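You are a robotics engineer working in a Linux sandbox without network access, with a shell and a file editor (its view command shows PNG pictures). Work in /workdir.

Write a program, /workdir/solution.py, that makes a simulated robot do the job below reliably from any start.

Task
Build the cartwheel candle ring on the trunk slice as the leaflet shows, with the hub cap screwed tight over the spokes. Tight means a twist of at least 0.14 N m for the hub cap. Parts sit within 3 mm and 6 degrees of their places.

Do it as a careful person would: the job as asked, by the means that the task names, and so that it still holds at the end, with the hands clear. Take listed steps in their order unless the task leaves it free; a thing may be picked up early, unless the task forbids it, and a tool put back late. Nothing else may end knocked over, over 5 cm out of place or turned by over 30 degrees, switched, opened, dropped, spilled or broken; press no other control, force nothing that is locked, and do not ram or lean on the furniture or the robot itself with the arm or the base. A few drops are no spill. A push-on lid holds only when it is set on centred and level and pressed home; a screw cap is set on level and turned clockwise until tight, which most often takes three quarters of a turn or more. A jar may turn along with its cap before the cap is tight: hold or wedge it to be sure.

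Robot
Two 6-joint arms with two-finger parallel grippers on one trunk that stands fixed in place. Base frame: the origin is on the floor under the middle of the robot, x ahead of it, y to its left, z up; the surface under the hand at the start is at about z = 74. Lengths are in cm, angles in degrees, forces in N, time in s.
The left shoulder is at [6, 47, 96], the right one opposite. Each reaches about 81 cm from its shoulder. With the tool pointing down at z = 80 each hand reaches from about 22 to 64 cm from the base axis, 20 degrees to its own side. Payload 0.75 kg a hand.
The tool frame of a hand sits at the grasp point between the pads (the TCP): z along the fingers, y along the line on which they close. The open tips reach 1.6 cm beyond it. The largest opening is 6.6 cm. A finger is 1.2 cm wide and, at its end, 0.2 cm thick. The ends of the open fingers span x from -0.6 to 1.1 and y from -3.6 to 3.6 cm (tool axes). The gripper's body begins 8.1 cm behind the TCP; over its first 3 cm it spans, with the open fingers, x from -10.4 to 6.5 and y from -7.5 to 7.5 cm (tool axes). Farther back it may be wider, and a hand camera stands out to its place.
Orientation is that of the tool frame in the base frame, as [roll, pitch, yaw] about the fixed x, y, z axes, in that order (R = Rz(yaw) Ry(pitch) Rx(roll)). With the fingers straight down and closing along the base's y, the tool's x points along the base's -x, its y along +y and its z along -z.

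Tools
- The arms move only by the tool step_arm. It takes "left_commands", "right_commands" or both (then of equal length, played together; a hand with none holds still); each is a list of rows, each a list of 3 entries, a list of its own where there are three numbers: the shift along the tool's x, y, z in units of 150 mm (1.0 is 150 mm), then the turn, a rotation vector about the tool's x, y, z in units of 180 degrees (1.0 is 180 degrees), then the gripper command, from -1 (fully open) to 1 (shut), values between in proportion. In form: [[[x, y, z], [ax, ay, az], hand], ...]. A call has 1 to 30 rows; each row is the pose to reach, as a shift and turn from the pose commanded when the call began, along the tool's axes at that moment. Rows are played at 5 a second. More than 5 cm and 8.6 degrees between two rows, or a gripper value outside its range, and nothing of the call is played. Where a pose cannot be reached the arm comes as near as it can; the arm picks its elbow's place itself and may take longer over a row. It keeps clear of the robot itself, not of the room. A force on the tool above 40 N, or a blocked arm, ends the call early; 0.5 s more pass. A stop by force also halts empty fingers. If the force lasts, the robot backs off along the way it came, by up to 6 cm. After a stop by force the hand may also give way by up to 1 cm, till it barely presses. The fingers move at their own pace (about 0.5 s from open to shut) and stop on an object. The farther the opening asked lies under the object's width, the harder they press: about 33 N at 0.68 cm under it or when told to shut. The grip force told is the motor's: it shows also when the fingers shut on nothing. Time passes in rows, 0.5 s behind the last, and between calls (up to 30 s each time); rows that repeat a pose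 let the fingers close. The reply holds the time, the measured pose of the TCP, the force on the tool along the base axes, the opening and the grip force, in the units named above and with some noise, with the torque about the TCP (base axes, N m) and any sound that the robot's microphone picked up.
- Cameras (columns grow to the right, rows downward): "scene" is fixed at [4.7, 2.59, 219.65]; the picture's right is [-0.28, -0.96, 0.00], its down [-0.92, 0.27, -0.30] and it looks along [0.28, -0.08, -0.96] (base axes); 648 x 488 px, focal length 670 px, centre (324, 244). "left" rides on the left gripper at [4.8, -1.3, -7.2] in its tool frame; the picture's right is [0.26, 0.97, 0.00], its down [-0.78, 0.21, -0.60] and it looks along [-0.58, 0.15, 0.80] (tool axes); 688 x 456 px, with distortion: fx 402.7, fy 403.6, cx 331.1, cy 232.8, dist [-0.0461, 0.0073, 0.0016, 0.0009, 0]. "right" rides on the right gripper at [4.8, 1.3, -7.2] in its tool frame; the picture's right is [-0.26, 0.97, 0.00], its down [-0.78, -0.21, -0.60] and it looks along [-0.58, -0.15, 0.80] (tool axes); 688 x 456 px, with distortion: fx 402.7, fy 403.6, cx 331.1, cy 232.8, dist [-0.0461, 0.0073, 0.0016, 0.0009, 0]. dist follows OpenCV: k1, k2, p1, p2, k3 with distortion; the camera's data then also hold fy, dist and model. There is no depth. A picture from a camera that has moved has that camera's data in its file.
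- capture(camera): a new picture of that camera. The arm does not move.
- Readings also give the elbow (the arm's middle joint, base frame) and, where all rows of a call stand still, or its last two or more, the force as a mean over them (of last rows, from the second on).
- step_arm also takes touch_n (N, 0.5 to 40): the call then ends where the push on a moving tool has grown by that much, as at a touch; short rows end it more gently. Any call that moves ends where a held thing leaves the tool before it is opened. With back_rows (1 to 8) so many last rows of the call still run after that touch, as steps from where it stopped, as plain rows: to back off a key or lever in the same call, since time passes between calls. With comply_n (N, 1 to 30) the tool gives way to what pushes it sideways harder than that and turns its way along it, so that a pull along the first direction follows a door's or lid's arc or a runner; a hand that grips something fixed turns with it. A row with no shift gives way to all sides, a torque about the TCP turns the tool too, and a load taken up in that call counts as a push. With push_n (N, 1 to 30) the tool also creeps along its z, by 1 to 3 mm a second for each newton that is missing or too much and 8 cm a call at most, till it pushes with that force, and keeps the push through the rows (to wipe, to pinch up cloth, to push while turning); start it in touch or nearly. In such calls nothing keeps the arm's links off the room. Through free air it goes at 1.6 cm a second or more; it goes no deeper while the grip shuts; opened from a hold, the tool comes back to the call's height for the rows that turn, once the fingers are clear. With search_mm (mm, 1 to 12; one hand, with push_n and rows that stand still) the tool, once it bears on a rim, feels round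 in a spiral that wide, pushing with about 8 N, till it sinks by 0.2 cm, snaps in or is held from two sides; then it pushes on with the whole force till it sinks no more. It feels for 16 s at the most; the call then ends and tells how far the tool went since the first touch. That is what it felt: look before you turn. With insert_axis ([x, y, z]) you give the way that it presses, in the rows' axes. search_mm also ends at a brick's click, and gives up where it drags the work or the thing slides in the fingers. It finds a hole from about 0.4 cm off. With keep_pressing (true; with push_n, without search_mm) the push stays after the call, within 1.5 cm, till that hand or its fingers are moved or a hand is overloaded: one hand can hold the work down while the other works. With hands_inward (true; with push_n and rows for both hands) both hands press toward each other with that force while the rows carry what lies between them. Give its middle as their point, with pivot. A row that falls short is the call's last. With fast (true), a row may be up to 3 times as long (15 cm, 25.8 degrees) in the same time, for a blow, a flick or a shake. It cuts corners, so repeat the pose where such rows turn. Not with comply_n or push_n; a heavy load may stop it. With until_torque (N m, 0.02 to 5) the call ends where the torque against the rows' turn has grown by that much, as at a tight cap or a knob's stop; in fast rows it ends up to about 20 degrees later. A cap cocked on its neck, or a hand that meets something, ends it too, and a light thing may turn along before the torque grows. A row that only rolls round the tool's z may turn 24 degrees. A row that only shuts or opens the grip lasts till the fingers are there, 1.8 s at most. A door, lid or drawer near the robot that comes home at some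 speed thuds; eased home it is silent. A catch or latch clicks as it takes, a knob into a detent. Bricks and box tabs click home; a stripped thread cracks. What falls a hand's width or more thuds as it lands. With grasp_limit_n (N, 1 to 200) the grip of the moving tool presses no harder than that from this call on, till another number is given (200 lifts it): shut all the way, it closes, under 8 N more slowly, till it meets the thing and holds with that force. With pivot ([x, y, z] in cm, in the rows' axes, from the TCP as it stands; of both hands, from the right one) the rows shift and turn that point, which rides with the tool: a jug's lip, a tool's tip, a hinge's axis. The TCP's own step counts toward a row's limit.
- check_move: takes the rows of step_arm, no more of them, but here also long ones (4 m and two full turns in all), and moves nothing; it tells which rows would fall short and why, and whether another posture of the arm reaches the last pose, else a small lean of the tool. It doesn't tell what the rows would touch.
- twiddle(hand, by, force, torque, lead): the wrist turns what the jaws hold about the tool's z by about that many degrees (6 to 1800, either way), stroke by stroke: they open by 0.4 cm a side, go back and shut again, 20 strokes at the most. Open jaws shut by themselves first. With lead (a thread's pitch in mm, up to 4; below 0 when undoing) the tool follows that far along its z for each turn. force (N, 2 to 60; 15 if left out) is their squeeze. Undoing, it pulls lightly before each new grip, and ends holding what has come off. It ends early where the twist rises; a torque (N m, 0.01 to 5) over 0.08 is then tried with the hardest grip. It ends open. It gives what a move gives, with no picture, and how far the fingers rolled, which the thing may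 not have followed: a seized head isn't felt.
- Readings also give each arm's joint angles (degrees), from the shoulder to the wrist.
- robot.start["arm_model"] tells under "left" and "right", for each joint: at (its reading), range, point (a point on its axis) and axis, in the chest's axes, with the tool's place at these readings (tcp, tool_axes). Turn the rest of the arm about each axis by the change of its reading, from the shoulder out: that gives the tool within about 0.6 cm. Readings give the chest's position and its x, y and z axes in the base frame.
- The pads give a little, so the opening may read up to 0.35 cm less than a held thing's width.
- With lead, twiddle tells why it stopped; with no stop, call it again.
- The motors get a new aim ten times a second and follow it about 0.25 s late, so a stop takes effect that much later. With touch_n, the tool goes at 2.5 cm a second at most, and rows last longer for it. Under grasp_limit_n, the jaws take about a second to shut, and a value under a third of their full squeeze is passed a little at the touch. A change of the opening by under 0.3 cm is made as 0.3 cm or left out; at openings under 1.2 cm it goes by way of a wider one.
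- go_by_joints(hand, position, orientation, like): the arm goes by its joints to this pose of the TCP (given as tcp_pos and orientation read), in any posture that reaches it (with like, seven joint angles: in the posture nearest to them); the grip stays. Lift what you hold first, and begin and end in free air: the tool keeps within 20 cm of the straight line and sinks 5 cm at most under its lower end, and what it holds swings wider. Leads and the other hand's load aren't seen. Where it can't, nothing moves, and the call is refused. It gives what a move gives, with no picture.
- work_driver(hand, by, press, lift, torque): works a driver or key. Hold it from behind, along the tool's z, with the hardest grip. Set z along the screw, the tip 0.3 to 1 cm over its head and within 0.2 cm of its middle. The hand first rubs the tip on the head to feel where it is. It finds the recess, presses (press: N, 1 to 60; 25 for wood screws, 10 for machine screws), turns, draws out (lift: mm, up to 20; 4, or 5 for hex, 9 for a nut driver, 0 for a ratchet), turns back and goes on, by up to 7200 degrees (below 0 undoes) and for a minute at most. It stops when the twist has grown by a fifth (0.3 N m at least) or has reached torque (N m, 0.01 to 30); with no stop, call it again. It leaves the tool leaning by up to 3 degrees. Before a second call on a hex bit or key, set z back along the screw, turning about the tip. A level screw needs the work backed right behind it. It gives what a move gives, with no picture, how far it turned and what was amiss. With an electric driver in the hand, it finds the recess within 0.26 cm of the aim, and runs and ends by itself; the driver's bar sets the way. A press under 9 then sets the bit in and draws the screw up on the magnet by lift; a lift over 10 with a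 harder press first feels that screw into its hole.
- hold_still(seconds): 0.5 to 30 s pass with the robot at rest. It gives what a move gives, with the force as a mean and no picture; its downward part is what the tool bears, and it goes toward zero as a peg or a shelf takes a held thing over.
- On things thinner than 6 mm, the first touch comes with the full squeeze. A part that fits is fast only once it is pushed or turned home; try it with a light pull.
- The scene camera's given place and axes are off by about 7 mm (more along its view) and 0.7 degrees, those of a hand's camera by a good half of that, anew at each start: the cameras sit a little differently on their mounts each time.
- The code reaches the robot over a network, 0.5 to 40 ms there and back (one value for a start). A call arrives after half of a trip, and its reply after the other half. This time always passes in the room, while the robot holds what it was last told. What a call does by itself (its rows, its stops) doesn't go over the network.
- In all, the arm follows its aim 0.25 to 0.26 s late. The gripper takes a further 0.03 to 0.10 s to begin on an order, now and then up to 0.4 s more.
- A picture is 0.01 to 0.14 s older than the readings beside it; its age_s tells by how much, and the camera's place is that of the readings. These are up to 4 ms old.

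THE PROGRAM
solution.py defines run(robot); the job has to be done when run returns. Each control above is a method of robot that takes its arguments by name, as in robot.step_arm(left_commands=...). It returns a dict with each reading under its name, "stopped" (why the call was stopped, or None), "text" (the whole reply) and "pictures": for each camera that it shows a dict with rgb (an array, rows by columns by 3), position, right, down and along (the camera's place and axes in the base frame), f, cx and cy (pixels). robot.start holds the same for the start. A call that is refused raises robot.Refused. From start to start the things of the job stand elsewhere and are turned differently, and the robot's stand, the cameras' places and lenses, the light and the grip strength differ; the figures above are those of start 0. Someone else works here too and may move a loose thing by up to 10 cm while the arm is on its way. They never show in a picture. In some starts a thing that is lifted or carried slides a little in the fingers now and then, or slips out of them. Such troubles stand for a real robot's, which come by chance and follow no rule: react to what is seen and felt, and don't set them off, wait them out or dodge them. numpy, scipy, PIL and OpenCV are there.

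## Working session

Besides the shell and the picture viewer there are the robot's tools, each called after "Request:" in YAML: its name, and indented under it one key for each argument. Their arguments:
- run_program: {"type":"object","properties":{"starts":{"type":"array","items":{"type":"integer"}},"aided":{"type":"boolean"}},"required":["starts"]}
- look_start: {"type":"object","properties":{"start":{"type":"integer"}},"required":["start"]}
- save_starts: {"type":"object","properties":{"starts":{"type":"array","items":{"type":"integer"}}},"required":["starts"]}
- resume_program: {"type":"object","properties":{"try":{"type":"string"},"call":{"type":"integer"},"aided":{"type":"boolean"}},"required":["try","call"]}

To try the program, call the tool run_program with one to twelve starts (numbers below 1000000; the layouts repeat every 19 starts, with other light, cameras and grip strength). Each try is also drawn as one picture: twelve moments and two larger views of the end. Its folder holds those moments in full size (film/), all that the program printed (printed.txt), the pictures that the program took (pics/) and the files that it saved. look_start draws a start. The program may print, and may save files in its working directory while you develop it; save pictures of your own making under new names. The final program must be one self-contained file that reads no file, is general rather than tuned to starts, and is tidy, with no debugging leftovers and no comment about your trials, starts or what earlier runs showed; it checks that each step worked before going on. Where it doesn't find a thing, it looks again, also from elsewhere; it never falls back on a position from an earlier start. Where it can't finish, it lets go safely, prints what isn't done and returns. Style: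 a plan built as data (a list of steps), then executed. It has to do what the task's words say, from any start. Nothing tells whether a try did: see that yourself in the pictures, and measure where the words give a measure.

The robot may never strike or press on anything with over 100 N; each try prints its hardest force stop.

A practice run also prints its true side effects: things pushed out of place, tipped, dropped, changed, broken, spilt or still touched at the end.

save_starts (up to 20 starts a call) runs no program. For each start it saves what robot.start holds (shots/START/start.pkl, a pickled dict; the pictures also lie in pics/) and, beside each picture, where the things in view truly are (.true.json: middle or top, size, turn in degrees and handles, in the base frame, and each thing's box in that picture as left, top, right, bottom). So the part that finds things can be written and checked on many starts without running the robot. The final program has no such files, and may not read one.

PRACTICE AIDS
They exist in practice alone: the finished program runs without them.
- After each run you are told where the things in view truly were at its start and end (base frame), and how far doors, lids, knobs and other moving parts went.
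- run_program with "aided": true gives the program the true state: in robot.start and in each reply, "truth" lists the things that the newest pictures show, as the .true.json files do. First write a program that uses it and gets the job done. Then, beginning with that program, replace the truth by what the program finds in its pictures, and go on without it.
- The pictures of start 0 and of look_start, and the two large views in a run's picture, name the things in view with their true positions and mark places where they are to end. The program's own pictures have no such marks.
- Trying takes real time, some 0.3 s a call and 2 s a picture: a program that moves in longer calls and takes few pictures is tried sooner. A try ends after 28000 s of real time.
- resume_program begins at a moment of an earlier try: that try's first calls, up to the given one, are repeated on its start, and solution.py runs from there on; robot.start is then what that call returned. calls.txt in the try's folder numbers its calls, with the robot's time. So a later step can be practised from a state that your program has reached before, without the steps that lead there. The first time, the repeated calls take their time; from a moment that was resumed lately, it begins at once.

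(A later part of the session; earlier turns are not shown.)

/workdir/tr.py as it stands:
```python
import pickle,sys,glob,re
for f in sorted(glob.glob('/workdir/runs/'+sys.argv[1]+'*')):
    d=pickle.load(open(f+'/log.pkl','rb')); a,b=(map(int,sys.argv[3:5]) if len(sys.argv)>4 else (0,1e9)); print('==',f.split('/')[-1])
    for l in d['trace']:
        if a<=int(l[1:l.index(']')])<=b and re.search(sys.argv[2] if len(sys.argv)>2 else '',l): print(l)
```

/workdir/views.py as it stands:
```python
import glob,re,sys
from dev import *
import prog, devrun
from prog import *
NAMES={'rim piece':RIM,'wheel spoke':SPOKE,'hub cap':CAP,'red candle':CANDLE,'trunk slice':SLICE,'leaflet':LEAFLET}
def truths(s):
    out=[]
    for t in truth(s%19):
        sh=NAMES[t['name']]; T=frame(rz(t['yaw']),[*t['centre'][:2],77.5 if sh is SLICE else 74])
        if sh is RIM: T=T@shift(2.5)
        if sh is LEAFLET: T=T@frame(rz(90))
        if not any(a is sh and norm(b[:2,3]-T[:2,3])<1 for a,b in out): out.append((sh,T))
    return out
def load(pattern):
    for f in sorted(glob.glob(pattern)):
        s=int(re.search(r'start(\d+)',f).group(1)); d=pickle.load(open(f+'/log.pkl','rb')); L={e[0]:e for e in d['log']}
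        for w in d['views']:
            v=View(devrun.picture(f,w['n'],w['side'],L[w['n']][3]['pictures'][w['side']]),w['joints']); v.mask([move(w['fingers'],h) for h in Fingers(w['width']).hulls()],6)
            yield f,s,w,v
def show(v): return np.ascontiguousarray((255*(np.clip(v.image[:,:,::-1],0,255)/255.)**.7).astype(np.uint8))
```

Request:
run_program:
  starts: [1901,1903,1904,1907,1909,1910,1911,1912,1914,1915,1916,1917]

```text
start 1901: the program ran to its end; ended at 818 s after 528 calls; force stops 0; side effects: none; picture: runs/036_start1901/film.png
truly, at the start (base frame, cm): trunk slice middle [44.7, 0.2, 77.5], turned -95.0 degrees; rim piece middle [32.5, 35.3, 76.0], turned -2.0 degrees; red candle middle [48.5, -40.5, 77.6], turned -51.0 degrees; rim piece middle [46.2, 34.1, 76.0], turned -6.0 degrees; red candle middle [40.7, -39.6, 77.6], turned -70.0 degrees; rim piece middle [63.0, 33.3, 76.0], turned -174.0 degrees; red candle middle [58.5, -26.6, 77.6], turned -63.0 degrees; wheel spoke middle [33.8, -22.2, 74.6], turned 143.0 degrees; wheel spoke middle [49.3, -48.9, 74.6], turned 73.0 degrees; wheel spoke middle [67.1, -21.6, 74.6], turned -94.0 degrees; wheel spoke middle [72.6, -32.5, 74.6], turned 65.0 degrees; wheel spoke middle [32.6, -46.6, 74.6], turned -134.0 degrees; wheel spoke middle [38.4, -33.4, 74.6], turned -2.0 degrees; hub cap middle [60.2, -47.1, 75.3], turned 169.0 degrees
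truly, at the end (base frame, cm): trunk slice middle [41.5, -4.1, 77.5], turned -94.0 degrees; rim piece middle [50.8, -4.7, 79.4], turned -4.0 degrees; red candle middle [36.3, 6.5, 83.2], turned -39.0 degrees; rim piece middle [36.4, -11.9, 79.4], turned -124.0 degrees; red candle middle [53.4, -4.8, 83.2], turned -104.0 degrees; rim piece middle [37.3, 4.3, 79.4], turned 116.0 degrees; red candle middle [35.0, -14.0, 83.2], turned -29.0 degrees; wheel spoke middle [35.5, -7.2, 79.0], turned -153.0 degrees; wheel spoke middle [47.2, -7.8, 79.0], turned -33.0 degrees; wheel spoke middle [41.9, 2.6, 79.0], turned -93.0 degrees; wheel spoke middle [47.6, -1.1, 79.0], turned 27.0 degrees; wheel spoke middle [35.9, -0.3, 79.0], turned 146.0 degrees; wheel spoke middle [41.1, -10.9, 79.0], turned 86.0 degrees; hub cap middle [41.5, -4.1, 81.0], turned -162.0 degrees
   [432] STOP stopped in row 15 (right hand): the torque grew by the amount asked; the commanded pose is now the measured one
   [441] STOP stopped in row 21 (right hand): the torque grew by the amount asked; the commanded pose is now the measured one
the candle ring is built
calls 528 pics 156 simt 818 real 924 cpu 52

start 1903: the program ran to its end; ended at 1266 s after 789 calls; force stops 1, the hardest at 40 N; side effects: none; picture: runs/036_start1903/film.png
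truly, at the start (base frame, cm): trunk slice middle [49.3, -9.6, 77.5], turned -92.0 degrees; rim piece middle [33.6, 20.8, 76.0], turned 0.0 degrees; red candle middle [27.8, -15.4, 77.6], turned -78.0 degrees; rim piece middle [46.9, 26.3, 76.0], turned 0.0 degrees; red candle middle [45.9, -56.6, 77.6], turned -62.0 degrees; rim piece middle [62.7, 28.4, 76.0], turned 7.0 degrees; red candle middle [40.4, -35.8, 77.6], turned -159.0 degrees; wheel spoke middle [45.5, -29.9, 74.6], turned -161.0 degrees; wheel spoke middle [36.5, -57.9, 74.6], turned 76.0 degrees; wheel spoke middle [47.2, -40.2, 74.6], turned 117.0 degrees; wheel spoke middle [32.5, -35.6, 74.6], turned -108.0 degrees; wheel spoke middle [59.7, -29.2, 74.6], turned -10.0 degrees; wheel spoke middle [55.3, -54.2, 74.6], turned -82.0 degrees; hub cap middle [71.4, -37.5, 75.3], turned -140.0 degrees
truly, at the end (base frame, cm): trunk slice middle [40.1, -2.5, 77.5], turned -94.0 degrees; rim piece middle [36.0, 5.9, 79.4], turned 116.0 degrees; red candle middle [34.9, 8.2, 83.2], turned -77.0 degrees; rim piece middle [34.9, -10.3, 79.4], turned -124.0 degrees; red candle middle [52.0, -3.2, 83.2], turned -51.0 degrees; rim piece middle [49.4, -3.1, 79.4], turned -4.0 degrees; red candle middle [33.5, -12.4, 83.2], turned -118.0 degrees; wheel spoke middle [34.1, -5.5, 79.0], turned -154.0 degrees; wheel spoke middle [34.6, 1.3, 79.0], turned -34.0 degrees; wheel spoke middle [46.3, 0.6, 79.0], turned 26.0 degrees; wheel spoke middle [46.1, -6.5, 79.6], turned 147.0 degrees; wheel spoke middle [39.7, -9.2, 79.0], turned 86.0 degrees; wheel spoke middle [40.6, 4.3, 79.0], turned 86.0 degrees; hub cap middle [40.1, -2.5, 81.0], turned 83.0 degrees
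   [122] STOP stopped in row 10 (left hand): the held thing left the tool; the commanded pose is now the measured one
   [136] STOP stopped in row 7 (left hand): the held thing left the tool; the commanded pose is now the measured one
   [148] STOP stopped in row 9 (left hand): the held thing left the tool; the commanded pose is now the measured one
   [151] STOP stopped in row 1 (left hand): the force on the tool passed its limit at 40 N (the readings are from after the stop); the commanded pose is now the measured one
   [163] STOP stopped in row 8 (left hand): the held thing left the tool; the commanded pose is now the measured one
   [177] STOP stopped in row 9 (left hand): the held thing left the tool; the commanded pose is now the measured one
fit spoke 1 of 6: the spoke does not sit right
fit spoke 3 of 6: the spoke does not sit right
fit spoke 4 of 6: the spoke is not to be made out in the fingers
fit spoke 5 of 6: the spoke is not to be made out in the fingers
fit spoke 6 of 6: the spoke is not to be made out in the fingers
   [683] STOP stopped in row 14 (right hand): the torque grew by the amount asked; the commanded pose is now the measured one
   [692] STOP stopped in row 18 (right hand): the torque grew by the amount asked; the commanded pose is now the measured one
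the candle ring is built
calls 789 pics 225 simt 1266 real 1297 cpu 60

start 1904: the program ran to its end; ended at 842 s after 544 calls; force stops 0; side effects: none; picture: runs/036_start1904/film.png
truly, at the start (base frame, cm): trunk slice middle [52.4, 5.6, 77.5], turned -93.0 degrees; rim piece middle [34.1, 35.4, 76.0], turned 3.0 degrees; red candle middle [48.4, -34.1, 77.6], turned -173.0 degrees; rim piece middle [44.6, 39.3, 76.0], turned -2.0 degrees; red candle middle [51.0, -24.5, 77.6], turned -125.0 degrees; rim piece middle [65.9, 40.5, 76.0], turned -25.0 degrees; red candle middle [67.0, -40.3, 77.6], turned 67.0 degrees; wheel spoke middle [30.5, -7.1, 74.6], turned 103.0 degrees; wheel spoke middle [37.8, -18.7, 74.6], turned -79.0 degrees; wheel spoke middle [36.6, -33.8, 74.6], turned -33.0 degrees; wheel spoke middle [28.8, -26.9, 74.6], turned 102.0 degrees; wheel spoke middle [44.3, -17.7, 74.6], turned -126.0 degrees; wheel spoke middle [58.0, -18.5, 74.6], turned -99.0 degrees; hub cap middle [56.4, -37.4, 75.3], turned -85.0 degrees
truly, at the end (base frame, cm): trunk slice middle [41.0, -3.1, 77.5], turned -87.0 degrees; rim piece middle [36.0, 4.7, 79.4], turned 123.0 degrees; red candle middle [34.6, 6.9, 83.2], turned -129.0 degrees; rim piece middle [50.2, -2.7, 79.4], turned 3.0 degrees; red candle middle [35.6, -13.6, 83.2], turned -93.0 degrees; rim piece middle [36.8, -11.4, 79.4], turned -117.0 degrees; red candle middle [52.8, -2.5, 83.2], turned 99.0 degrees; wheel spoke middle [35.0, 0.0, 79.0], turned -27.0 degrees; wheel spoke middle [40.7, 3.7, 79.0], turned -87.0 degrees; wheel spoke middle [46.6, 0.5, 79.0], turned -148.0 degrees; hub cap middle [41.0, -3.1, 81.0], turned -32.0 degrees
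   [442] STOP stopped in row 14 (right hand): the torque grew by the amount asked; the commanded pose is now the measured one
   [451] STOP stopped in row 4 (right hand): the torque grew by the amount asked; the commanded pose is now the measured one
the candle ring is built
calls 544 pics 153 simt 842 real 964 cpu 34

start 1907: the program ran to its end; ended at 873 s after 576 calls; force stops 0; side effects: none; picture: runs/036_start1907/film.png
truly, at the start (base frame, cm): trunk slice middle [41.9, -6.7, 77.5], turned -16.0 degrees; rim piece middle [27.5, 29.3, 76.0], turned 1.0 degrees; red candle middle [26.5, -29.1, 77.6], turned -23.0 degrees; rim piece middle [39.1, 28.0, 76.0], turned -8.0 degrees; red candle middle [58.6, -29.2, 77.6], turned 7.0 degrees; rim piece middle [57.3, 28.7, 76.0], turned -25.0 degrees; red candle middle [23.8, -34.2, 77.6], turned 172.0 degrees; wheel spoke middle [28.6, -47.4, 74.6], turned -98.0 degrees; wheel spoke middle [39.6, -29.8, 74.6], turned -178.0 degrees; wheel spoke middle [32.5, -41.9, 74.6], turned -86.0 degrees; wheel spoke middle [44.0, -47.9, 74.6], turned -2.0 degrees; wheel spoke middle [48.6, -37.0, 74.6], turned -43.0 degrees; wheel spoke middle [67.6, -33.8, 74.6], turned 16.0 degrees; hub cap middle [67.8, -44.1, 75.3], turned -136.0 degrees
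truly, at the end (base frame, cm): trunk slice middle [37.8, 0.2, 77.5], turned -17.0 degrees; rim piece middle [44.1, -6.6, 79.4], turned -47.0 degrees; red candle middle [45.8, -8.5, 83.2], turned -26.0 degrees; rim piece middle [40.5, 9.1, 79.4], turned 73.0 degrees; red candle middle [26.2, -2.3, 83.2], turned 65.0 degrees; rim piece middle [28.7, -1.8, 79.4], turned -167.0 degrees; red candle middle [41.3, 11.6, 83.2], turned 49.0 degrees; wheel spoke middle [36.3, 6.9, 79.0], turned 103.0 degrees; wheel spoke middle [32.8, -4.3, 79.0], turned -138.0 degrees; wheel spoke middle [44.3, -1.8, 79.0], turned -17.0 degrees; wheel spoke middle [31.3, 2.2, 79.0], turned -17.0 degrees; wheel spoke middle [39.3, -6.3, 79.0], turned 103.0 degrees; wheel spoke middle [42.7, 4.9, 79.0], turned 43.0 degrees; hub cap middle [37.8, 0.2, 81.0], turned -69.0 degrees
   [485] STOP stopped in row 15 (right hand): the torque grew by the amount asked; the commanded pose is now the measured one
   [494] STOP stopped in row 4 (right hand): the torque grew by the amount asked; the commanded pose is now the measured one
the candle ring is built
calls 576 pics 168 simt 873 real 951 cpu 38

start 1909: the program ran to its end; ended at 1112 s after 701 calls; force stops 0; side effects: none; picture: runs/036_start1909/film.png
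truly, at the start (base frame, cm): trunk slice middle [53.0, -10.0, 77.5], turned -90.0 degrees; rim piece middle [38.1, 24.8, 76.0], turned 1.0 degrees; red candle middle [39.9, -48.8, 77.6], turned 43.0 degrees; rim piece middle [52.5, 23.3, 76.0], turned -6.0 degrees; red candle middle [62.6, -41.4, 77.6], turned 174.0 degrees; rim piece middle [64.6, 23.1, 76.0], turned 4.0 degrees; red candle middle [71.1, -30.3, 77.6], turned 31.0 degrees; wheel spoke middle [45.2, -62.8, 74.6], turned -166.0 degrees; wheel spoke middle [68.0, -36.8, 74.6], turned -175.0 degrees; wheel spoke middle [34.2, -7.5, 74.6], turned 86.0 degrees; wheel spoke middle [61.0, -31.3, 74.6], turned 18.0 degrees; wheel spoke middle [55.2, -55.5, 74.6], turned 3.0 degrees; wheel spoke middle [46.8, -32.0, 74.6], turned 62.0 degrees; hub cap middle [37.8, -40.1, 75.3], turned 82.0 degrees
truly, at the end (base frame, cm): trunk slice middle [41.2, -3.3, 77.5], turned -100.0 degrees; rim piece middle [38.0, 5.5, 79.4], turned 110.0 degrees; red candle middle [52.9, -5.3, 83.2], turned 138.0 degrees; rim piece middle [35.1, -10.4, 79.4], turned -130.0 degrees; red candle middle [33.5, -12.3, 83.2], turned -140.0 degrees; rim piece middle [50.4, -4.9, 79.4], turned -10.0 degrees; red candle middle [37.2, 7.9, 83.2], turned 80.0 degrees; wheel spoke middle [46.4, -7.6, 79.0], turned 140.0 degrees; wheel spoke middle [42.4, 3.4, 79.0], turned -100.0 degrees; wheel spoke middle [34.8, -5.6, 79.0], turned -160.0 degrees; wheel spoke middle [36.0, 1.2, 79.0], turned 140.0 degrees; wheel spoke middle [47.6, -0.9, 79.0], turned 20.0 degrees; wheel spoke middle [39.9, -10.0, 79.0], turned 80.0 degrees; hub cap middle [41.2, -3.3, 81.0], turned 124.0 degrees
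   [69] STOP stopped in row 7 (left hand): the held thing left the tool; the commanded pose is now the measured one
fit rim piece 1 of 3: the left arm was stopped: stopped in row 7 (left hand): the held thing left the tool; the commanded pose is now the measured one
   [166] STOP stopped in row 10 (left hand): the held thing left the tool; the commanded pose is now the measured one
   [179] STOP stopped in row 10 (left hand): the held thing left the tool; the commanded pose is now the measured one
   [191] STOP stopped in row 11 (left hand): the held thing left the tool; the commanded pose is now the measured one
   [322] STOP stopped in row 5 (right hand): the held thing left the tool; the commanded pose is now the measured one
fit spoke 2 of 6: the right arm was stopped: stopped in row 5 (right hand): the held thing left the tool; the commanded pose is now the measured one
fit spoke 6 of 6: the spoke has slipped too far to reach its seat
   [603] STOP stopped in row 15 (right hand): the torque grew by the amount asked; the commanded pose is now the measured one
   [612] STOP stopped in row 10 (right hand): the torque grew by the amount asked; the commanded pose is now the measured one
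the candle ring is built
calls 701 pics 196 simt 1112 real 1146 cpu 51

start 1910: the program ran to its end; ended at 987 s after 620 calls; force stops 0; side effects: none; picture: runs/036_start1910/film.png
truly, at the start (base frame, cm): trunk slice middle [52.3, 4.2, 77.5], turned -89.0 degrees; rim piece middle [32.5, 34.7, 76.0], turned -5.0 degrees; red candle middle [40.8, -24.0, 77.6], turned 63.0 degrees; rim piece middle [45.9, 38.3, 76.0], turned -7.0 degrees; red candle middle [36.6, -16.6, 77.6], turned -86.0 degrees; rim piece middle [62.6, 40.8, 76.0], turned 172.0 degrees; red candle middle [42.8, -31.7, 77.6], turned 56.0 degrees; wheel spoke middle [32.6, -25.9, 74.6], turned 42.0 degrees; wheel spoke middle [66.5, -23.4, 74.6], turned 160.0 degrees; wheel spoke middle [30.0, -4.2, 74.6], turned 54.0 degrees; wheel spoke middle [45.4, -14.8, 74.6], turned -179.0 degrees; wheel spoke middle [76.8, -37.4, 74.6], turned 142.0 degrees; wheel spoke middle [47.9, -44.7, 74.6], turned 46.0 degrees; hub cap middle [53.6, -22.1, 75.3], turned 106.0 degrees
truly, at the end (base frame, cm): trunk slice middle [41.1, -4.3, 77.5], turned -89.0 degrees; rim piece middle [36.6, -12.4, 79.4], turned -119.0 degrees; red candle middle [35.4, -14.7, 83.2], turned 78.0 degrees; rim piece middle [50.4, -4.1, 79.4], turned 1.0 degrees; red candle middle [53.0, -4.1, 83.2], turned -88.0 degrees; rim piece middle [36.2, 3.7, 79.4], turned 121.0 degrees; red candle middle [35.0, 5.8, 83.2], turned 101.0 degrees; wheel spoke middle [41.2, -11.0, 79.0], turned 91.0 degrees; wheel spoke middle [41.0, 2.5, 79.0], turned -89.0 degrees; wheel spoke middle [46.9, -0.8, 79.0], turned 31.0 degrees; wheel spoke middle [35.3, -7.7, 79.0], turned 31.0 degrees; wheel spoke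 middle [35.1, -1.0, 79.0], turned -29.0 degrees; wheel spoke middle [47.0, -7.5, 79.0], turned -29.0 degrees; hub cap middle [41.1, -4.3, 81.0], turned 129.0 degrees
   [527] STOP stopped in row 15 (right hand): the torque grew by the amount asked; the commanded pose is now the measured one
   [536] STOP stopped in row 7 (right hand): the torque grew by the amount asked; the commanded pose is now the measured one
the candle ring is built
calls 620 pics 171 simt 987 real 1078 cpu 42

start 1911: the program ran to its end; ended at 1120 s after 704 calls; force stops 0; side effects: none; picture: runs/036_start1911/film.png
truly, at the start (base frame, cm): trunk slice middle [48.0, -10.0, 77.5], turned -90.0 degrees; rim piece middle [34.4, 24.3, 76.0], turned -1.0 degrees; red candle middle [50.5, -56.0, 77.6], turned -122.0 degrees; rim piece middle [45.2, 19.6, 76.0], turned 3.0 degrees; red candle middle [43.5, -41.4, 77.6], turned 85.0 degrees; rim piece middle [61.4, 25.9, 76.0], turned -174.0 degrees; red candle middle [47.0, -50.1, 77.6], turned 108.0 degrees; wheel spoke middle [32.1, -37.6, 74.6], turned 98.0 degrees; wheel spoke middle [29.6, -8.7, 74.6], turned -86.0 degrees; wheel spoke middle [36.5, -48.4, 74.6], turned -4.0 degrees; wheel spoke middle [68.7, -39.4, 74.6], turned -143.0 degrees; wheel spoke middle [63.4, -58.4, 74.6], turned 126.0 degrees; wheel spoke middle [54.4, -40.4, 74.6], turned -42.0 degrees; hub cap middle [40.4, -55.9, 75.3], turned -10.0 degrees; leaflet middle [78.5, -4.6, 87.3], turned -89.0 degrees
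truly, at the end (base frame, cm): trunk slice middle [43.3, -3.7, 77.5], turned -85.0 degrees; rim piece middle [52.6, -2.8, 79.4], turned 5.0 degrees; red candle middle [36.5, 5.9, 83.2], turned -39.0 degrees; rim piece middle [39.4, -12.2, 79.4], turned -115.0 degrees; red candle middle [38.4, -14.5, 83.2], turned 120.0 degrees; rim piece middle [37.9, 3.9, 79.4], turned 125.0 degrees; red candle middle [55.1, -2.6, 83.2], turned -52.0 degrees; wheel spoke middle [43.9, -10.4, 79.0], turned 95.0 degrees; wheel spoke middle [49.5, -6.5, 79.0], turned -25.0 degrees; wheel spoke middle [37.8, -7.6, 79.0], turned 35.0 degrees; wheel spoke middle [48.8, 0.2, 79.0], turned -145.0 degrees; wheel spoke middle [37.2, -0.9, 79.0], turned 155.0 degrees; wheel spoke middle [42.7, 3.1, 79.0], turned -85.0 degrees; hub cap middle [43.3, -3.7, 81.0], turned 68.0 degrees
   [133] STOP stopped in row 9 (left hand): the held thing left the tool; the commanded pose is now the measured one
   [147] STOP stopped in row 9 (left hand): the held thing left the tool; the commanded pose is now the measured one
   [160] STOP stopped in row 7 (left hand): the held thing left the tool; the commanded pose is now the measured one
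   [172] STOP stopped in row 8 (left hand): the held thing left the tool; the commanded pose is now the measured one
   [183] STOP stopped in row 9 (left hand): the held thing left the tool; the commanded pose is now the measured one
fit rim piece 2 of 3: the rim piece has slipped too far to reach its seat
fit rim piece 3 of 3: the rim piece has slipped too far to reach its seat
   [309] STOP stopped in row 12 (right hand): the held thing left the tool; the commanded pose is now the measured one
fit spoke 1 of 6: the right arm was stopped: stopped in row 12 (right hand): the held thing left the tool; the commanded pose is now the measured one
   [419] STOP stopped in row 7 (right hand): the held thing left the tool; the commanded pose is now the measured one
fit spoke 4 of 6: the right arm was stopped: stopped in row 7 (right hand): the held thing left the tool; the commanded pose is now the measured one
   [505] STOP stopped in row 4 (right hand): the held thing left the tool; the commanded pose is now the measured one
fit spoke 6 of 6: the right arm was stopped: stopped in row 4 (right hand): the held thing left the tool; the commanded pose is now the measured one
   [600] STOP stopped in row 14 (right hand): the torque grew by the amount asked; the commanded pose is now the measured one
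   [609] STOP stopped in row 4 (right hand): the torque grew by the amount asked; the commanded pose is now the measured one
the candle ring is built
calls 704 pics 199 simt 1120 real 1122 cpu 55

start 1912: the program ran to its end; ended at 863 s after 558 calls; force stops 0; side effects: none; picture: runs/036_start1912/film.png
truly, at the start (base frame, cm): trunk slice middle [49.5, 4.7, 77.5], turned -95.0 degrees; rim piece middle [32.1, 35.9, 76.0], turned 0.0 degrees; red candle middle [57.1, -48.4, 77.6], turned -122.0 degrees; rim piece middle [46.2, 37.0, 76.0], turned -8.0 degrees; red candle middle [42.3, -23.8, 77.6], turned -153.0 degrees; rim piece middle [59.2, 39.5, 76.0], turned -173.0 degrees; red candle middle [40.0, -16.1, 77.6], turned -91.0 degrees; wheel spoke middle [27.2, -7.5, 74.6], turned -94.0 degrees; wheel spoke middle [34.5, -35.6, 74.6], turned 115.0 degrees; wheel spoke middle [46.1, -35.4, 74.6], turned 1.0 degrees; wheel spoke middle [68.5, -27.1, 74.6], turned 9.0 degrees; wheel spoke middle [42.5, -43.1, 74.6], turned 128.0 degrees; wheel spoke middle [55.2, -23.8, 74.6], turned 54.0 degrees; hub cap middle [69.1, -39.7, 75.3], turned -141.0 degrees
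truly, at the end (base frame, cm): trunk slice middle [39.4, -2.9, 77.5], turned -92.0 degrees; rim piece middle [34.4, -10.8, 79.4], turned -122.0 degrees; red candle middle [34.0, 7.7, 83.2], turned -49.0 degrees; rim piece middle [48.7, -3.2, 79.4], turned -2.0 degrees; red candle middle [33.1, -12.8, 83.2], turned -132.0 degrees; rim piece middle [35.1, 5.4, 79.4], turned 118.0 degrees; red candle middle [51.3, -3.3, 83.2], turned -87.0 degrees; wheel spoke middle [33.4, -6.0, 79.0], turned 28.0 degrees; wheel spoke middle [45.2, -6.5, 79.0], turned 148.0 degrees; wheel spoke middle [33.7, 0.8, 79.0], turned 147.0 degrees; wheel spoke middle [45.5, 0.3, 79.0], turned 28.0 degrees; wheel spoke middle [39.7, 4.0, 79.0], turned -92.0 degrees; wheel spoke middle [39.2, -9.6, 79.0], turned 88.0 degrees; hub cap middle [39.4, -2.9, 80.9], turned -78.0 degrees
fit spoke 3 of 6: the spoke has been moved
   [462] STOP stopped in row 16 (right hand): the torque grew by the amount asked; the commanded pose is now the measured one
   [471] STOP stopped in row 8 (right hand): the torque grew by the amount asked; the commanded pose is now the measured one
the candle ring is built
calls 558 pics 158 simt 864 real 937 cpu 37

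start 1914: the program ran to its end; ended at 995 s after 639 calls; force stops 0; side effects: none; picture: runs/036_start1914/film.png
truly, at the start (base frame, cm): trunk slice middle [54.8, 6.2, 77.5], turned -88.0 degrees; rim piece middle [39.1, 37.9, 76.0], turned 11.0 degrees; red candle middle [34.6, -8.3, 77.6], turned 145.0 degrees; rim piece middle [52.8, 37.2, 76.0], turned -4.0 degrees; red candle middle [36.9, -16.1, 77.6], turned 86.0 degrees; rim piece middle [66.3, 36.3, 76.0], turned 170.0 degrees; red candle middle [43.8, -39.0, 77.6], turned -113.0 degrees; wheel spoke middle [34.1, 2.4, 74.6], turned 84.0 degrees; wheel spoke middle [44.7, -20.6, 74.6], turned 79.0 degrees; wheel spoke middle [47.1, -31.5, 74.6], turned 147.0 degrees; wheel spoke middle [39.1, -46.8, 74.6], turned -134.0 degrees; wheel spoke middle [54.6, -17.4, 74.6], turned -87.0 degrees; wheel spoke middle [35.5, -28.6, 74.6], turned -79.0 degrees; hub cap middle [57.9, -37.4, 75.3], turned -101.0 degrees
truly, at the end (base frame, cm): trunk slice middle [41.4, -3.1, 77.5], turned -82.0 degrees; rim piece middle [50.7, -1.8, 79.4], turned 8.0 degrees; red candle middle [34.2, 6.3, 83.2], turned 159.0 degrees; rim piece middle [37.9, -11.7, 79.4], turned -112.0 degrees; red candle middle [37.0, -14.1, 83.2], turned 87.0 degrees; rim piece middle [35.8, 4.3, 79.4], turned 128.0 degrees; red candle middle [53.2, -1.4, 83.2], turned 75.0 degrees; wheel spoke middle [46.8, 1.2, 79.0], turned 38.0 degrees; wheel spoke middle [36.1, -7.2, 79.0], turned 38.0 degrees; wheel spoke middle [35.2, -0.6, 79.0], turned 158.0 degrees; wheel spoke middle [40.5, 3.6, 79.0], turned -82.0 degrees; wheel spoke middle [42.4, -9.7, 79.0], turned -82.0 degrees; wheel spoke middle [47.8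, -5.6, 79.0], turned 158.0 degrees; hub cap middle [41.4, -3.1, 81.0], turned -46.0 degrees
   [117] STOP stopped in row 10 (left hand): the held thing left the tool; the commanded pose is now the measured one
   [546] STOP stopped in row 15 (right hand): the torque grew by the amount asked; the commanded pose is now the measured one
   [555] STOP stopped in row 4 (right hand): the torque grew by the amount asked; the commanded pose is now the measured one
the candle ring is built
calls 639 pics 180 simt 995 real 1067 cpu 44

start 1915: the program ran to its end; ended at 1081 s after 699 calls; force stops 0; side effects: none; picture: runs/036_start1915/film.png
truly, at the start (base frame, cm): trunk slice middle [45.0, 5.3, 77.5], turned -91.0 degrees; rim piece middle [27.1, 40.2, 76.0], turned -4.0 degrees; red candle middle [23.8, 5.6, 77.6], turned -152.0 degrees; rim piece middle [40.1, 34.3, 76.0], turned 4.0 degrees; red candle middle [45.7, -15.3, 77.6], turned -70.0 degrees; rim piece middle [56.0, 38.0, 76.0], turned -14.0 degrees; red candle middle [60.2, -15.1, 77.6], turned -111.0 degrees; wheel spoke middle [46.6, -38.4, 74.6], turned 170.0 degrees; wheel spoke middle [31.2, -48.2, 74.6], turned -132.0 degrees; wheel spoke middle [53.5, -20.0, 74.6], turned 1.0 degrees; wheel spoke middle [29.1, -16.9, 74.6], turned -167.0 degrees; wheel spoke middle [39.0, -29.3, 74.6], turned 2.0 degrees; wheel spoke middle [68.3, -24.7, 74.6], turned -165.0 degrees; hub cap middle [26.8, -32.0, 75.3], turned 15.0 degrees; leaflet middle [74.9, 5.0, 87.3], turned -90.0 degrees
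truly, at the end (base frame, cm): trunk slice middle [41.5, -1.7, 77.5], turned -86.0 degrees; rim piece middle [50.8, -1.2, 79.4], turned 3.0 degrees; red candle middle [36.3, -12.2, 83.2], turned -149.0 degrees; rim piece middle [36.4, 6.1, 79.4], turned 124.0 degrees; red candle middle [53.4, -1.0, 83.2], turned -24.0 degrees; rim piece middle [37.4, -10.0, 79.4], turned -116.0 degrees; red candle middle [35.0, 8.2, 83.2], turned -78.0 degrees; wheel spoke middle [47.6, -4.8, 79.0], turned 153.0 degrees; wheel spoke middle [41.1, 5.1, 79.0], turned 93.0 degrees; wheel spoke middle [42.0, -8.4, 79.0], turned 94.0 degrees; wheel spoke middle [35.9, -5.4, 79.0], turned -147.0 degrees; wheel spoke middle [35.5, 1.3, 79.0], turned -27.0 degrees; wheel spoke middle [47.2, 2.0, 79.0], turned -147.0 degrees; hub cap middle [41.5, -1.7, 81.0], turned 5.0 degrees
fit rim piece 3 of 3: the rim piece has been moved
fit spoke 4 of 6: the spoke has slipped too far to reach its seat
   [386] STOP stopped in row 6 (right hand): the held thing left the tool; the commanded pose is now the measured one
fit spoke 4 of 6: the right arm was stopped: stopped in row 6 (right hand): the held thing left the tool; the commanded pose is now the measured one
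   [432] STOP stopped in row 5 (right hand): the held thing left the tool; the commanded pose is now the measured one
fit spoke 5 of 6: the right arm was stopped: stopped in row 5 (right hand): the held thing left the tool; the commanded pose is now the measured one
   [507] STOP stopped in row 7 (right hand): the held thing left the tool; the commanded pose is now the measured one
fit hub cap 1 of 1: the right arm was stopped: stopped in row 7 (right hand): the held thing left the tool; the commanded pose is now the measured one
   [608] STOP stopped in row 15 (right hand): the torque grew by the amount asked; the commanded pose is now the measured one
   [617] STOP stopped in row 13 (right hand): the torque grew by the amount asked; the commanded pose is now the measured one
the candle ring is built
calls 699 pics 200 simt 1081 real 1130 cpu 46

start 1916: the program ran to its end; ended at 888 s after 577 calls; force stops 0; side effects: none; picture: runs/036_start1916/film.png
truly, at the start (base frame, cm): trunk slice middle [47.1, 1.9, 77.5], turned -91.0 degrees; rim piece middle [27.8, 34.7, 76.0], turned -3.0 degrees; red candle middle [38.3, -49.7, 77.6], turned 178.0 degrees; rim piece middle [39.2, 33.1, 76.0], turned 0.0 degrees; red candle middle [37.0, -19.4, 77.6], turned 83.0 degrees; rim piece middle [52.0, 32.4, 76.0], turned 9.0 degrees; red candle middle [74.0, -23.8, 77.6], turned 145.0 degrees; wheel spoke middle [29.1, -35.6, 74.6], turned -84.0 degrees; wheel spoke middle [25.8, -19.5, 74.6], turned 74.0 degrees; wheel spoke middle [32.1, -53.7, 74.6], turned -127.0 degrees; wheel spoke middle [57.4, -27.4, 74.6], turned -66.0 degrees; wheel spoke middle [40.7, -35.3, 74.6], turned 2.0 degrees; wheel spoke middle [56.8, -49.5, 74.6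], turned 101.0 degrees; hub cap middle [60.2, -39.6, 75.3], turned -172.0 degrees; leaflet middle [75.3, 1.4, 87.3], turned -89.0 degrees
truly, at the end (base frame, cm): trunk slice middle [44.0, -4.6, 77.5], turned -89.0 degrees; rim piece middle [53.3, -4.4, 79.4], turned 1.0 degrees; red candle middle [38.3, -15.1, 83.2], turned -120.0 degrees; rim piece middle [39.5, -12.8, 79.4], turned -119.0 degrees; red candle middle [37.9, 5.5, 83.2], turned 136.0 degrees; rim piece middle [39.2, 3.3, 79.4], turned 121.0 degrees; red candle middle [55.8, -4.3, 83.2], turned 133.0 degrees; wheel spoke middle [43.9, 2.2, 79.0], turned 91.0 degrees; wheel spoke middle [49.7, -1.1, 79.0], turned -149.0 degrees; wheel spoke middle [49.9, -7.8, 79.0], turned -29.0 degrees; wheel spoke middle [44.1, -11.3, 79.0], turned 91.0 degrees; wheel spoke middle [38.2, -8.1, 79.0], turned 31.0 degrees; wheel spoke middle [38.1, -1.3, 79.0], turned 151.0 degrees; hub cap middle [44.0, -4.6, 81.0], turned -124.0 degrees
fit rim piece 3 of 3: the rim piece has been moved
   [467] STOP stopped in row 15 (right hand): the torque grew by the amount asked; the commanded pose is now the measured one
   [476] STOP stopped in row 5 (right hand): the torque grew by the amount asked; the commanded pose is now the measured one
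the candle ring is built
calls 577 pics 172 simt 888 real 937 cpu 41

start 1917: the program ran to its end; ended at 1152 s after 730 calls; force stops 0; side effects: none; picture: runs/036_start1917/film.png
truly, at the start (base frame, cm): trunk slice middle [60.1, -6.6, 77.5], turned -85.0 degrees; rim piece middle [42.5, 25.8, 76.0], turned -4.0 degrees; red candle middle [43.3, -42.6, 77.6], turned 123.0 degrees; rim piece middle [56.3, 27.4, 76.0], turned 14.0 degrees; red candle middle [37.9, -47.0, 77.6], turned 130.0 degrees; rim piece middle [71.9, 29.6, 76.0], turned -171.0 degrees; red candle middle [38.9, -13.2, 77.6], turned 62.0 degrees; wheel spoke middle [61.9, -40.0, 74.6], turned 5.0 degrees; wheel spoke middle [41.3, -32.3, 74.6], turned 169.0 degrees; wheel spoke middle [42.4, -28.1, 74.6], turned -6.0 degrees; wheel spoke middle [69.3, -30.5, 74.6], turned -58.0 degrees; wheel spoke middle [59.1, -32.3, 74.6], turned -159.0 degrees; wheel spoke middle [50.2, -49.3, 74.6], turned -72.0 degrees; hub cap middle [74.9, -49.7, 75.3], turned 99.0 degrees
truly, at the end (base frame, cm): trunk slice middle [44.9, -5.4, 77.5], turned -95.0 degrees; rim piece middle [54.2, -6.2, 79.4], turned -5.0 degrees; red candle middle [38.1, -15.2, 83.2], turned 164.0 degrees; rim piece middle [39.5, -13.1, 79.4], turned -125.0 degrees; red candle middle [39.9, 5.3, 83.2], turned 35.0 degrees; rim piece middle [40.9, 3.0, 79.4], turned 115.0 degrees; red candle middle [56.7, -6.3, 83.2], turned -145.0 degrees; wheel spoke middle [45.5, 1.4, 79.0], turned 86.0 degrees; wheel spoke middle [50.5, -9.3, 79.0], turned 146.0 degrees; wheel spoke middle [38.8, -8.4, 79.0], turned 26.0 degrees; wheel spoke middle [51.1, -2.5, 79.0], turned 26.0 degrees; wheel spoke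 middle [44.4, -12.2, 79.0], turned -95.0 degrees; wheel spoke middle [39.3, -1.6, 79.0], turned -35.0 degrees; hub cap middle [44.9, -5.4, 80.9], turned -63.0 degrees
   [118] STOP stopped in row 2 (right hand): the held thing left the tool; the commanded pose is now the measured one
fit rim piece 2 of 3: the right arm was stopped: stopped in row 2 (right hand): the held thing left the tool; the commanded pose is now the measured one
   [131] STOP stopped in row 10 (left hand): the held thing left the tool; the commanded pose is now the measured one
   [180] STOP stopped in row 8 (left hand): the held thing left the tool; the commanded pose is now the measured one
   [618] STOP stopped in row 15 (right hand): the torque grew by the amount asked; the commanded pose is now the measured one
   [627] STOP stopped in row 11 (right hand): the torque grew by the amount asked; the commanded pose is now the measured one
the candle ring is built
calls 730 pics 201 simt 1152 real 1196 cpu 56
```

```bash
cd /workdir && python3 tr.py 036_start1903 '' 285 680 | grep -v 'settled\|checkpoint\|wheel at' | cut -c1-130 | head -170
```

```text
== 036_start1903
[287] pull: hauled [-1.2  -2.03  0.05] of [-1.01 -2.  ] along pads 0.1 tilt 0 w 0.74 g 29
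[292] pick spoke right [ 45. -30.] tilt 0 cost 1.7 open 3.0 
[296]     thing (-0.01 -0.10 0.27|0.0 0.0 0.0) dz 0.22 score 0.57
[301]  insert at 50
[306]     gap -0.14 -0.08 1.42 | -0.14 -0.07 1.35 F 1
[308]     gap 0.03 -0.03 1.74 | 0.03 -0.02 1.75 F 4
[310]   load 1 w 1.09 (0.05 -0.00 0.01|-0.0 -3.5 -0.0) score 0.47/27
[310]     gap 0.03 0.07 0.66 | 0.01 0.05 1.24 F 6
[313]     gap -0.14 -0.14 1.45 | -0.14 -0.15 1.37 F 3
[315]     gap 0.00 -0.10 1.65 | 0.00 -0.09 1.60 F 4
[317]     gap 0.07 0.05 0.84 | 0.07 -0.06 0.87 F 4
[318]     gap 0.07 0.08 0.41 | 0.07 -0.05 0.46 F 18
[319]     gap 0.32 0.06 -0.35 | 0.31 -0.10 -0.22 F 15
[324]  seated False (-0.00 0.07 0.04|-0.0 0.1 -0.0) score 0.44/282
[324] FAIL the spoke does not sit right
[324] recover
[327] HUNT spoke [34.01 -5.8  78.29]
[335]  seated True (0.03 -0.17 0.30|0.2 2.2 1.9) score 0.28/26
[335] HUNT missing False
[335] pick spoke right [ 59. -30.] tilt 0 cost 2.1 open 3.0 
[339]     thing (-0.11 -0.09 0.11|0.0 0.0 -0.2) dz 0.14 score 0.57
[343]   load 2 w 1.09 (0.04 0.00 0.02|-0.0 -0.0 0.6) score 0.51/34
[343]  insert at 50
[348]     gap 0.00 -0.05 1.66 | 0.00 -0.04 1.64 F 4
[350]     gap 0.03 -0.07 1.13 | 0.03 -0.09 1.14 F 13
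[353]     gap -0.07 -0.00 1.50 | -0.07 0.03 1.47 F 2
[355]     gap -0.02 -0.06 0.76 | -0.02 -0.01 0.71 F 4
[356]     gap 0.01 -0.06 0.05 | 0.01 -0.03 0.01 F 11
[361]  seated True (0.09 -0.03 0.19|-0.1 -0.5 0.4) score 0.59/43
[361] pick spoke right [ 32. -36.] tilt 8 cost 2.8 open 3.0 
[365]     thing (0.02 -0.21 0.37|0.0 0.0 0.6) dz 0.12 score 0.67
[370]  insert at 57
[372]   load 3 w 1.09 (0.38 0.02 -0.00|0.0 -2.4 -0.2) score 0.61/31
[375]     gap 0.19 0.02 1.64 | 0.19 0.02 1.67 F 5
[377]     gap 0.11 0.09 1.64 | 0.11 0.08 1.66 F 5
[379]     gap 0.07 0.02 1.82 | 0.07 0.00 1.84 F -3
[381]   load 3 w 1.09 (0.20 0.02 -0.05|0.1 -1.3 -0.4) score 0.68/34
[381]     gap -0.04 0.45 1.73 | -0.05 0.52 2.02 F 1
[383]   load 2 w 1.09 (0.17 0.01 -0.04|0.1 -0.8 -0.2) score 0.69/34
[383]   wheel True (0.00 -0.02 -0.00|-0.0 0.0 -0.0) score 0.30/50
[384]     gap -0.00 0.03 1.32 | -0.00 0.08 1.34 F 3
[386]     gap 0.14 -0.02 1.40 | 0.14 0.01 1.40 F 4
[388]     gap -0.02 0.02 1.41 | -0.02 0.01 1.42 F 4
[390]   load 1 w 1.09 (-0.00 -0.00 -0.01|0.0 -9.8 -0.0) score 0.64/42
[390]     gap 0.12 0.03 0.53 | -0.02 0.05 2.12 F 7
[392]   load 2 w 1.09 (-0.17 -0.01 -0.05|0.2 -0.3 -0.3) score 0.65/37
[393]     gap 0.05 0.07 1.62 | 0.05 0.05 1.64 F -3
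[395]   load 2 w 1.09 (-0.09 0.01 -0.14|-0.1 -1.1 0.2) score 0.59/37
[395]     gap 0.25 0.29 1.65 | 0.24 0.22 1.89 F 1
[397]   load 4 w 1.09 (-0.32 -0.05 0.46|-0.0 -4.4 -0.2) score 0.58/43
[398]     gap 0.13 0.20 1.80 | 0.13 0.19 1.81 F 3
[400]     gap 0.01 -0.17 1.68 | 0.01 -0.21 1.64 F 4
[402]     gap 0.01 -0.05 1.61 | 0.01 -0.07 1.61 F 3
[404]   load 3 w 1.09 (-0.06 -0.00 0.00|-0.4 -5.8 0.6) score 0.41/36
[404]     gap 0.19 0.19 0.78 | 0.15 0.02 1.69 F 5
[406]   load 2 w 1.09 (-0.10 -0.00 -0.00|-0.0 -0.1 0.0) score 0.40/35
[406]   wheel True (-0.04 -0.01 -0.02|0.0 0.0 0.0) score 0.27/67
[407]     gap 0.20 0.15 1.51 | 0.20 0.12 1.54 F -0
[409]     gap 0.28 0.13 1.70 | 0.28 0.10 1.79 F 2
[411]     gap 0.14 0.08 1.37 | 0.14 0.10 1.39 F 2
[413]     gap 0.10 0.04 0.79 | 0.10 0.01 0.83 F 4
[414]     gap 0.10 0.05 0.12 | 0.10 -0.01 0.18 F 7
[419]  seated False (0.02 0.05 -0.04|-0.2 0.1 0.1) score 0.36/165
[419] FAIL the spoke does not sit right
[419] recover
[422] HUNT spoke [45.76 -6.64 78.41]
[430]  seated True (-0.05 0.12 0.34|-0.9 -1.1 1.7) score 0.38/31
[430] HUNT missing False
[430] pick spoke right [ 47. -41.] tilt 0 cost 3.0 open 3.0 
[434]     thing (0.03 -0.04 0.06|0.0 0.0 0.4) dz 0.11 score 0.57
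[441]   load 2 w 1.09 (0.02 0.03 0.00|0.2 -0.0 -0.7) score 0.53/34
[441]  insert at 56
[444] FAIL the spoke is not to be made out in the fingers
[444] recover
[447]   load 2 w 1.09 (-0.00 -0.02 0.01|-0.0 -0.1 0.8) score 0.56/36
[447] set down
[458] pick spoke right [ 52. -34.] tilt -8 cost 2.8 open 3.0 
[462]     thing (0.09 0.05 0.15|0.0 0.0 -1.2) dz 0.16 score 0.42
[466]  insert at 62
[468]   load 2 w 1.09 (-0.00 0.04 0.01|-0.1 -0.1 0.2) score 0.44/28
[470]   wheel True (-0.06 -0.06 0.00|-0.0 0.0 0.4) score 0.30/60
[471]     gap 0.07 -0.12 1.56 | 0.07 -0.09 1.53 F 4
[473]     gap 0.06 -0.16 1.52 | 0.06 -0.13 1.51 F 3
[475]     gap -0.05 -0.16 1.36 | -0.05 -0.16 1.25 F 4
[477]   load 3 w 1.09 (0.02 -0.02 -0.11|0.0 -2.4 0.2) score 0.48/32
[477]     gap -0.03 -0.01 0.91 | -0.03 -0.12 1.22 F 6
[479]   load 1 w 1.09 (0.01 0.00 0.01|0.0 -0.8 -0.0) score 0.44/30
[479]   wheel True (0.07 0.04 -0.02|0.0 -0.0 0.1) score 0.30/56
[480]     gap 0.38 0.13 1.84 | 0.38 0.13 1.95 F 3
[482]     gap -0.03 -0.07 1.51 | -0.03 -0.05 1.46 F 3
[484]     gap -0.02 0.00 0.72 | -0.02 -0.02 0.66 F 5
[485]     gap 0.02 0.04 0.32 | 0.02 -0.02 0.27 F 12
[486]     gap 0.06 0.04 0.27 | 0.06 -0.01 0.24 F 16
[487]   load 2 w 1.09 (-0.10 -0.06 -0.10|-0.0 -0.8 -0.4) score 0.43/28
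[487]     gap 0.16 -0.03 0.35 | 0.16 -0.02 0.45 F 16
[492]  seated True (0.08 0.08 0.20|-1.1 -1.3 -0.2) score 0.54/35
[492] pick spoke right [ 55. -55.] tilt 0 cost 3.6 open 3.0 
[496]     thing (0.08 0.04 0.08|0.0 0.0 0.1) dz 0.16 score 0.64
[503]  insert at 56
[506] FAIL the spoke is not to be made out in the fingers
[506] recover
[509] set down
[520] pick spoke right [ 52. -41.] tilt -8 cost 2.8 open 3.0 
[524]     thing (-0.13 0.11 0.18|0.0 0.0 -0.0) dz 0.12 score 0.54
[531]   load 2 w 1.09 (-0.00 0.01 0.01|0.1 -0.2 1.0) score 0.62/39
[531]  insert at 62
[535]   load 2 w 1.09 (0.01 -0.03 -0.03|0.0 0.1 -0.3) score 0.65/42
[536]     gap 0.17 -0.02 1.81 | 0.17 -0.04 1.85 F -3
[538]     gap 0.28 -0.12 1.99 | 0.28 -0.06 2.07 F -2
[540]     gap -0.18 0.04 1.24 | -0.18 0.02 1.18 F 4
[542]   load 2 w 1.09 (-0.14 0.01 -0.07|-0.0 -0.5 -0.1) score 0.40/26
[542]     gap 0.13 -0.02 0.59 | 0.13 -0.00 0.63 F 3
[543]     gap 0.17 -0.08 0.21 | 0.17 -0.07 0.29 F 11
[544]     gap 0.24 -0.06 0.11 | 0.24 -0.08 0.23 F 12
[549]  seated True (-0.06 -0.01 0.28|-0.0 -2.2 0.9) score 0.47/38
[549] pick spoke right [ 36. -58.] tilt 0 cost 3.7 open 3.0 
[553]     thing (0.03 -0.03 0.06|0.0 0.0 0.4) dz 0.11 score 0.70
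[560]  insert at 56
[563] FAIL the spoke is not to be made out in the fingers
[563] recover
[566] set down
[577]   wheel True (0.05 0.03 0.01|0.0 -0.1 -0.1) score 0.29/251
[577] pick spoke right [ 52. -41.] tilt 0 cost 2.8 open 3.0 
[581]     thing (-0.03 0.01 0.16|0.0 0.0 -0.1) dz 0.10 score 0.54
[586]  insert at 56
[588]   wheel True (-0.04 -0.05 0.00|-0.1 -0.0 0.0) score 0.23/63
[590]   wheel True (0.04 0.01 0.02|-0.1 -0.0 -0.2) score 0.28/69
[591]     gap 0.03 -0.19 1.57 | 0.03 -0.13 1.59 F 3
[593]     gap -0.02 -0.16 1.67 | -0.02 -0.18 1.67 F 3
[595]     gap 0.03 0.07 1.61 | 0.03 0.10 1.64 F 4
[597] FAIL the spoke is not to be made out in the fingers
[597]     gap -0.03 -0.03 0.75 | -0.03 -0.05 0.74 F 6
[598]     gap -0.04 -0.01 0.06 | -0.04 -0.06 0.04 F 12
[603]   wheel True (0.01 0.05 0.00|0.1 -0.0 0.1) score 0.30/158
[603]  seated True (0.02 -0.04 0.23|-0.8 -1.0 0.1) score 0.58/50
[603] pick hub cap right [ 71. -38.] tilt 24 cost 5.5 open 5.2 
[608]     thing (0.01 -0.01 -0.02|0.0 0.0 0.0) dz -0.03 score 0.40
[612]   load 2 w 3.10 (-0.03 -0.00 -0.02|0.1 -0.2 0.0) score 0.36/10
[612] set down
[621] pick hub cap right [ 51. -41.] tilt 0 cost 1.7 open 5.2 
[625]     thing (0.01 -0.07 -0.01|0.0 0.0 -0.0) dz -0.03 score 0.37
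[629]   load 2 w 3.04 (0.06 -0.02 -0.00|0.3 -0.2 0.0) score 0.36/16
[629]  insert at 56
[631]   wheel True (0.01 0.00 -0.03|0.0 -0.1 0.0) score 0.29/95
[633]   wheel True (0.01 0.01 -0.01|0.0 -0.0 0.0) score 0.29/86
[634]     gap 0.09 -0.02 1.70 F 4
[636]   load 1 w 3.04 (-0.01 0.00 -0.00|-0.0 5.4 -0.0) score 0.31/14
[636]     gap -0.01 -0.04 0.90 F 8
[637]     gap 0.10 -0.03 0.75 F 17
[642]   wheel False (-0.02 -0.01 -0.01|-0.0 0.0 0.0) score 0.22/194
[644]   wheel True (0.03 -0.01 0.03|0.0 -0.0 0.0) score 0.25/225
[646]   wheel True (-0.01 0.04 -0.06|0.1 -0.0 0.0) score 0.23/202
[646]  seated True (-0.07 0.01 0.02|-0.4 -0.3 -0.0) score 0.31/22
[651]   roll 12 True q6 159 w 3.04
[659]   roll 12 True q6 160 w 3.14
[667]   roll 12 True q6 159 w 3.14
[675]   roll 12 True q6 159 w 3.10
```

View /workdir/runs/036_start1904/film.png

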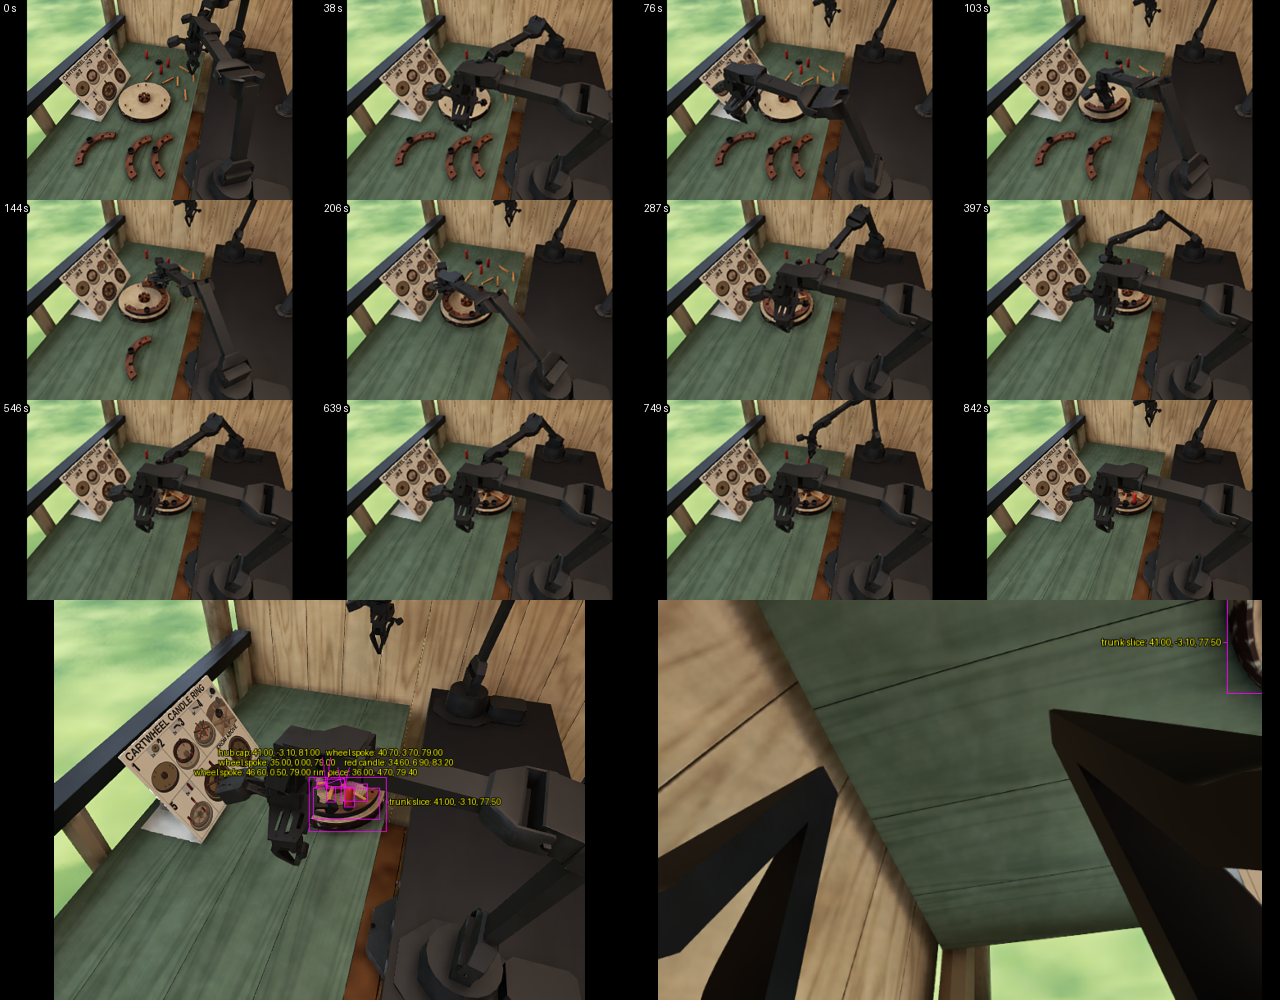

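```bash
cd /workdir && python3 - <<'E'
import pickle
d=pickle.load(open('runs/036_start1903/log.pkl','rb')); print([e[0] for e in d['log'] if e[1]=='capture' and (315<e[0]<336 or 408<e[0]<431 or 440<e[0]<448)])
E
python3 ov.py 036_start1903 324 335 413 419 430 444
```

```text
[317, 324, 327, 329, 331, 333, 335, 413, 419, 422, 424, 426, 428, 430, 441, 444, 447]
```

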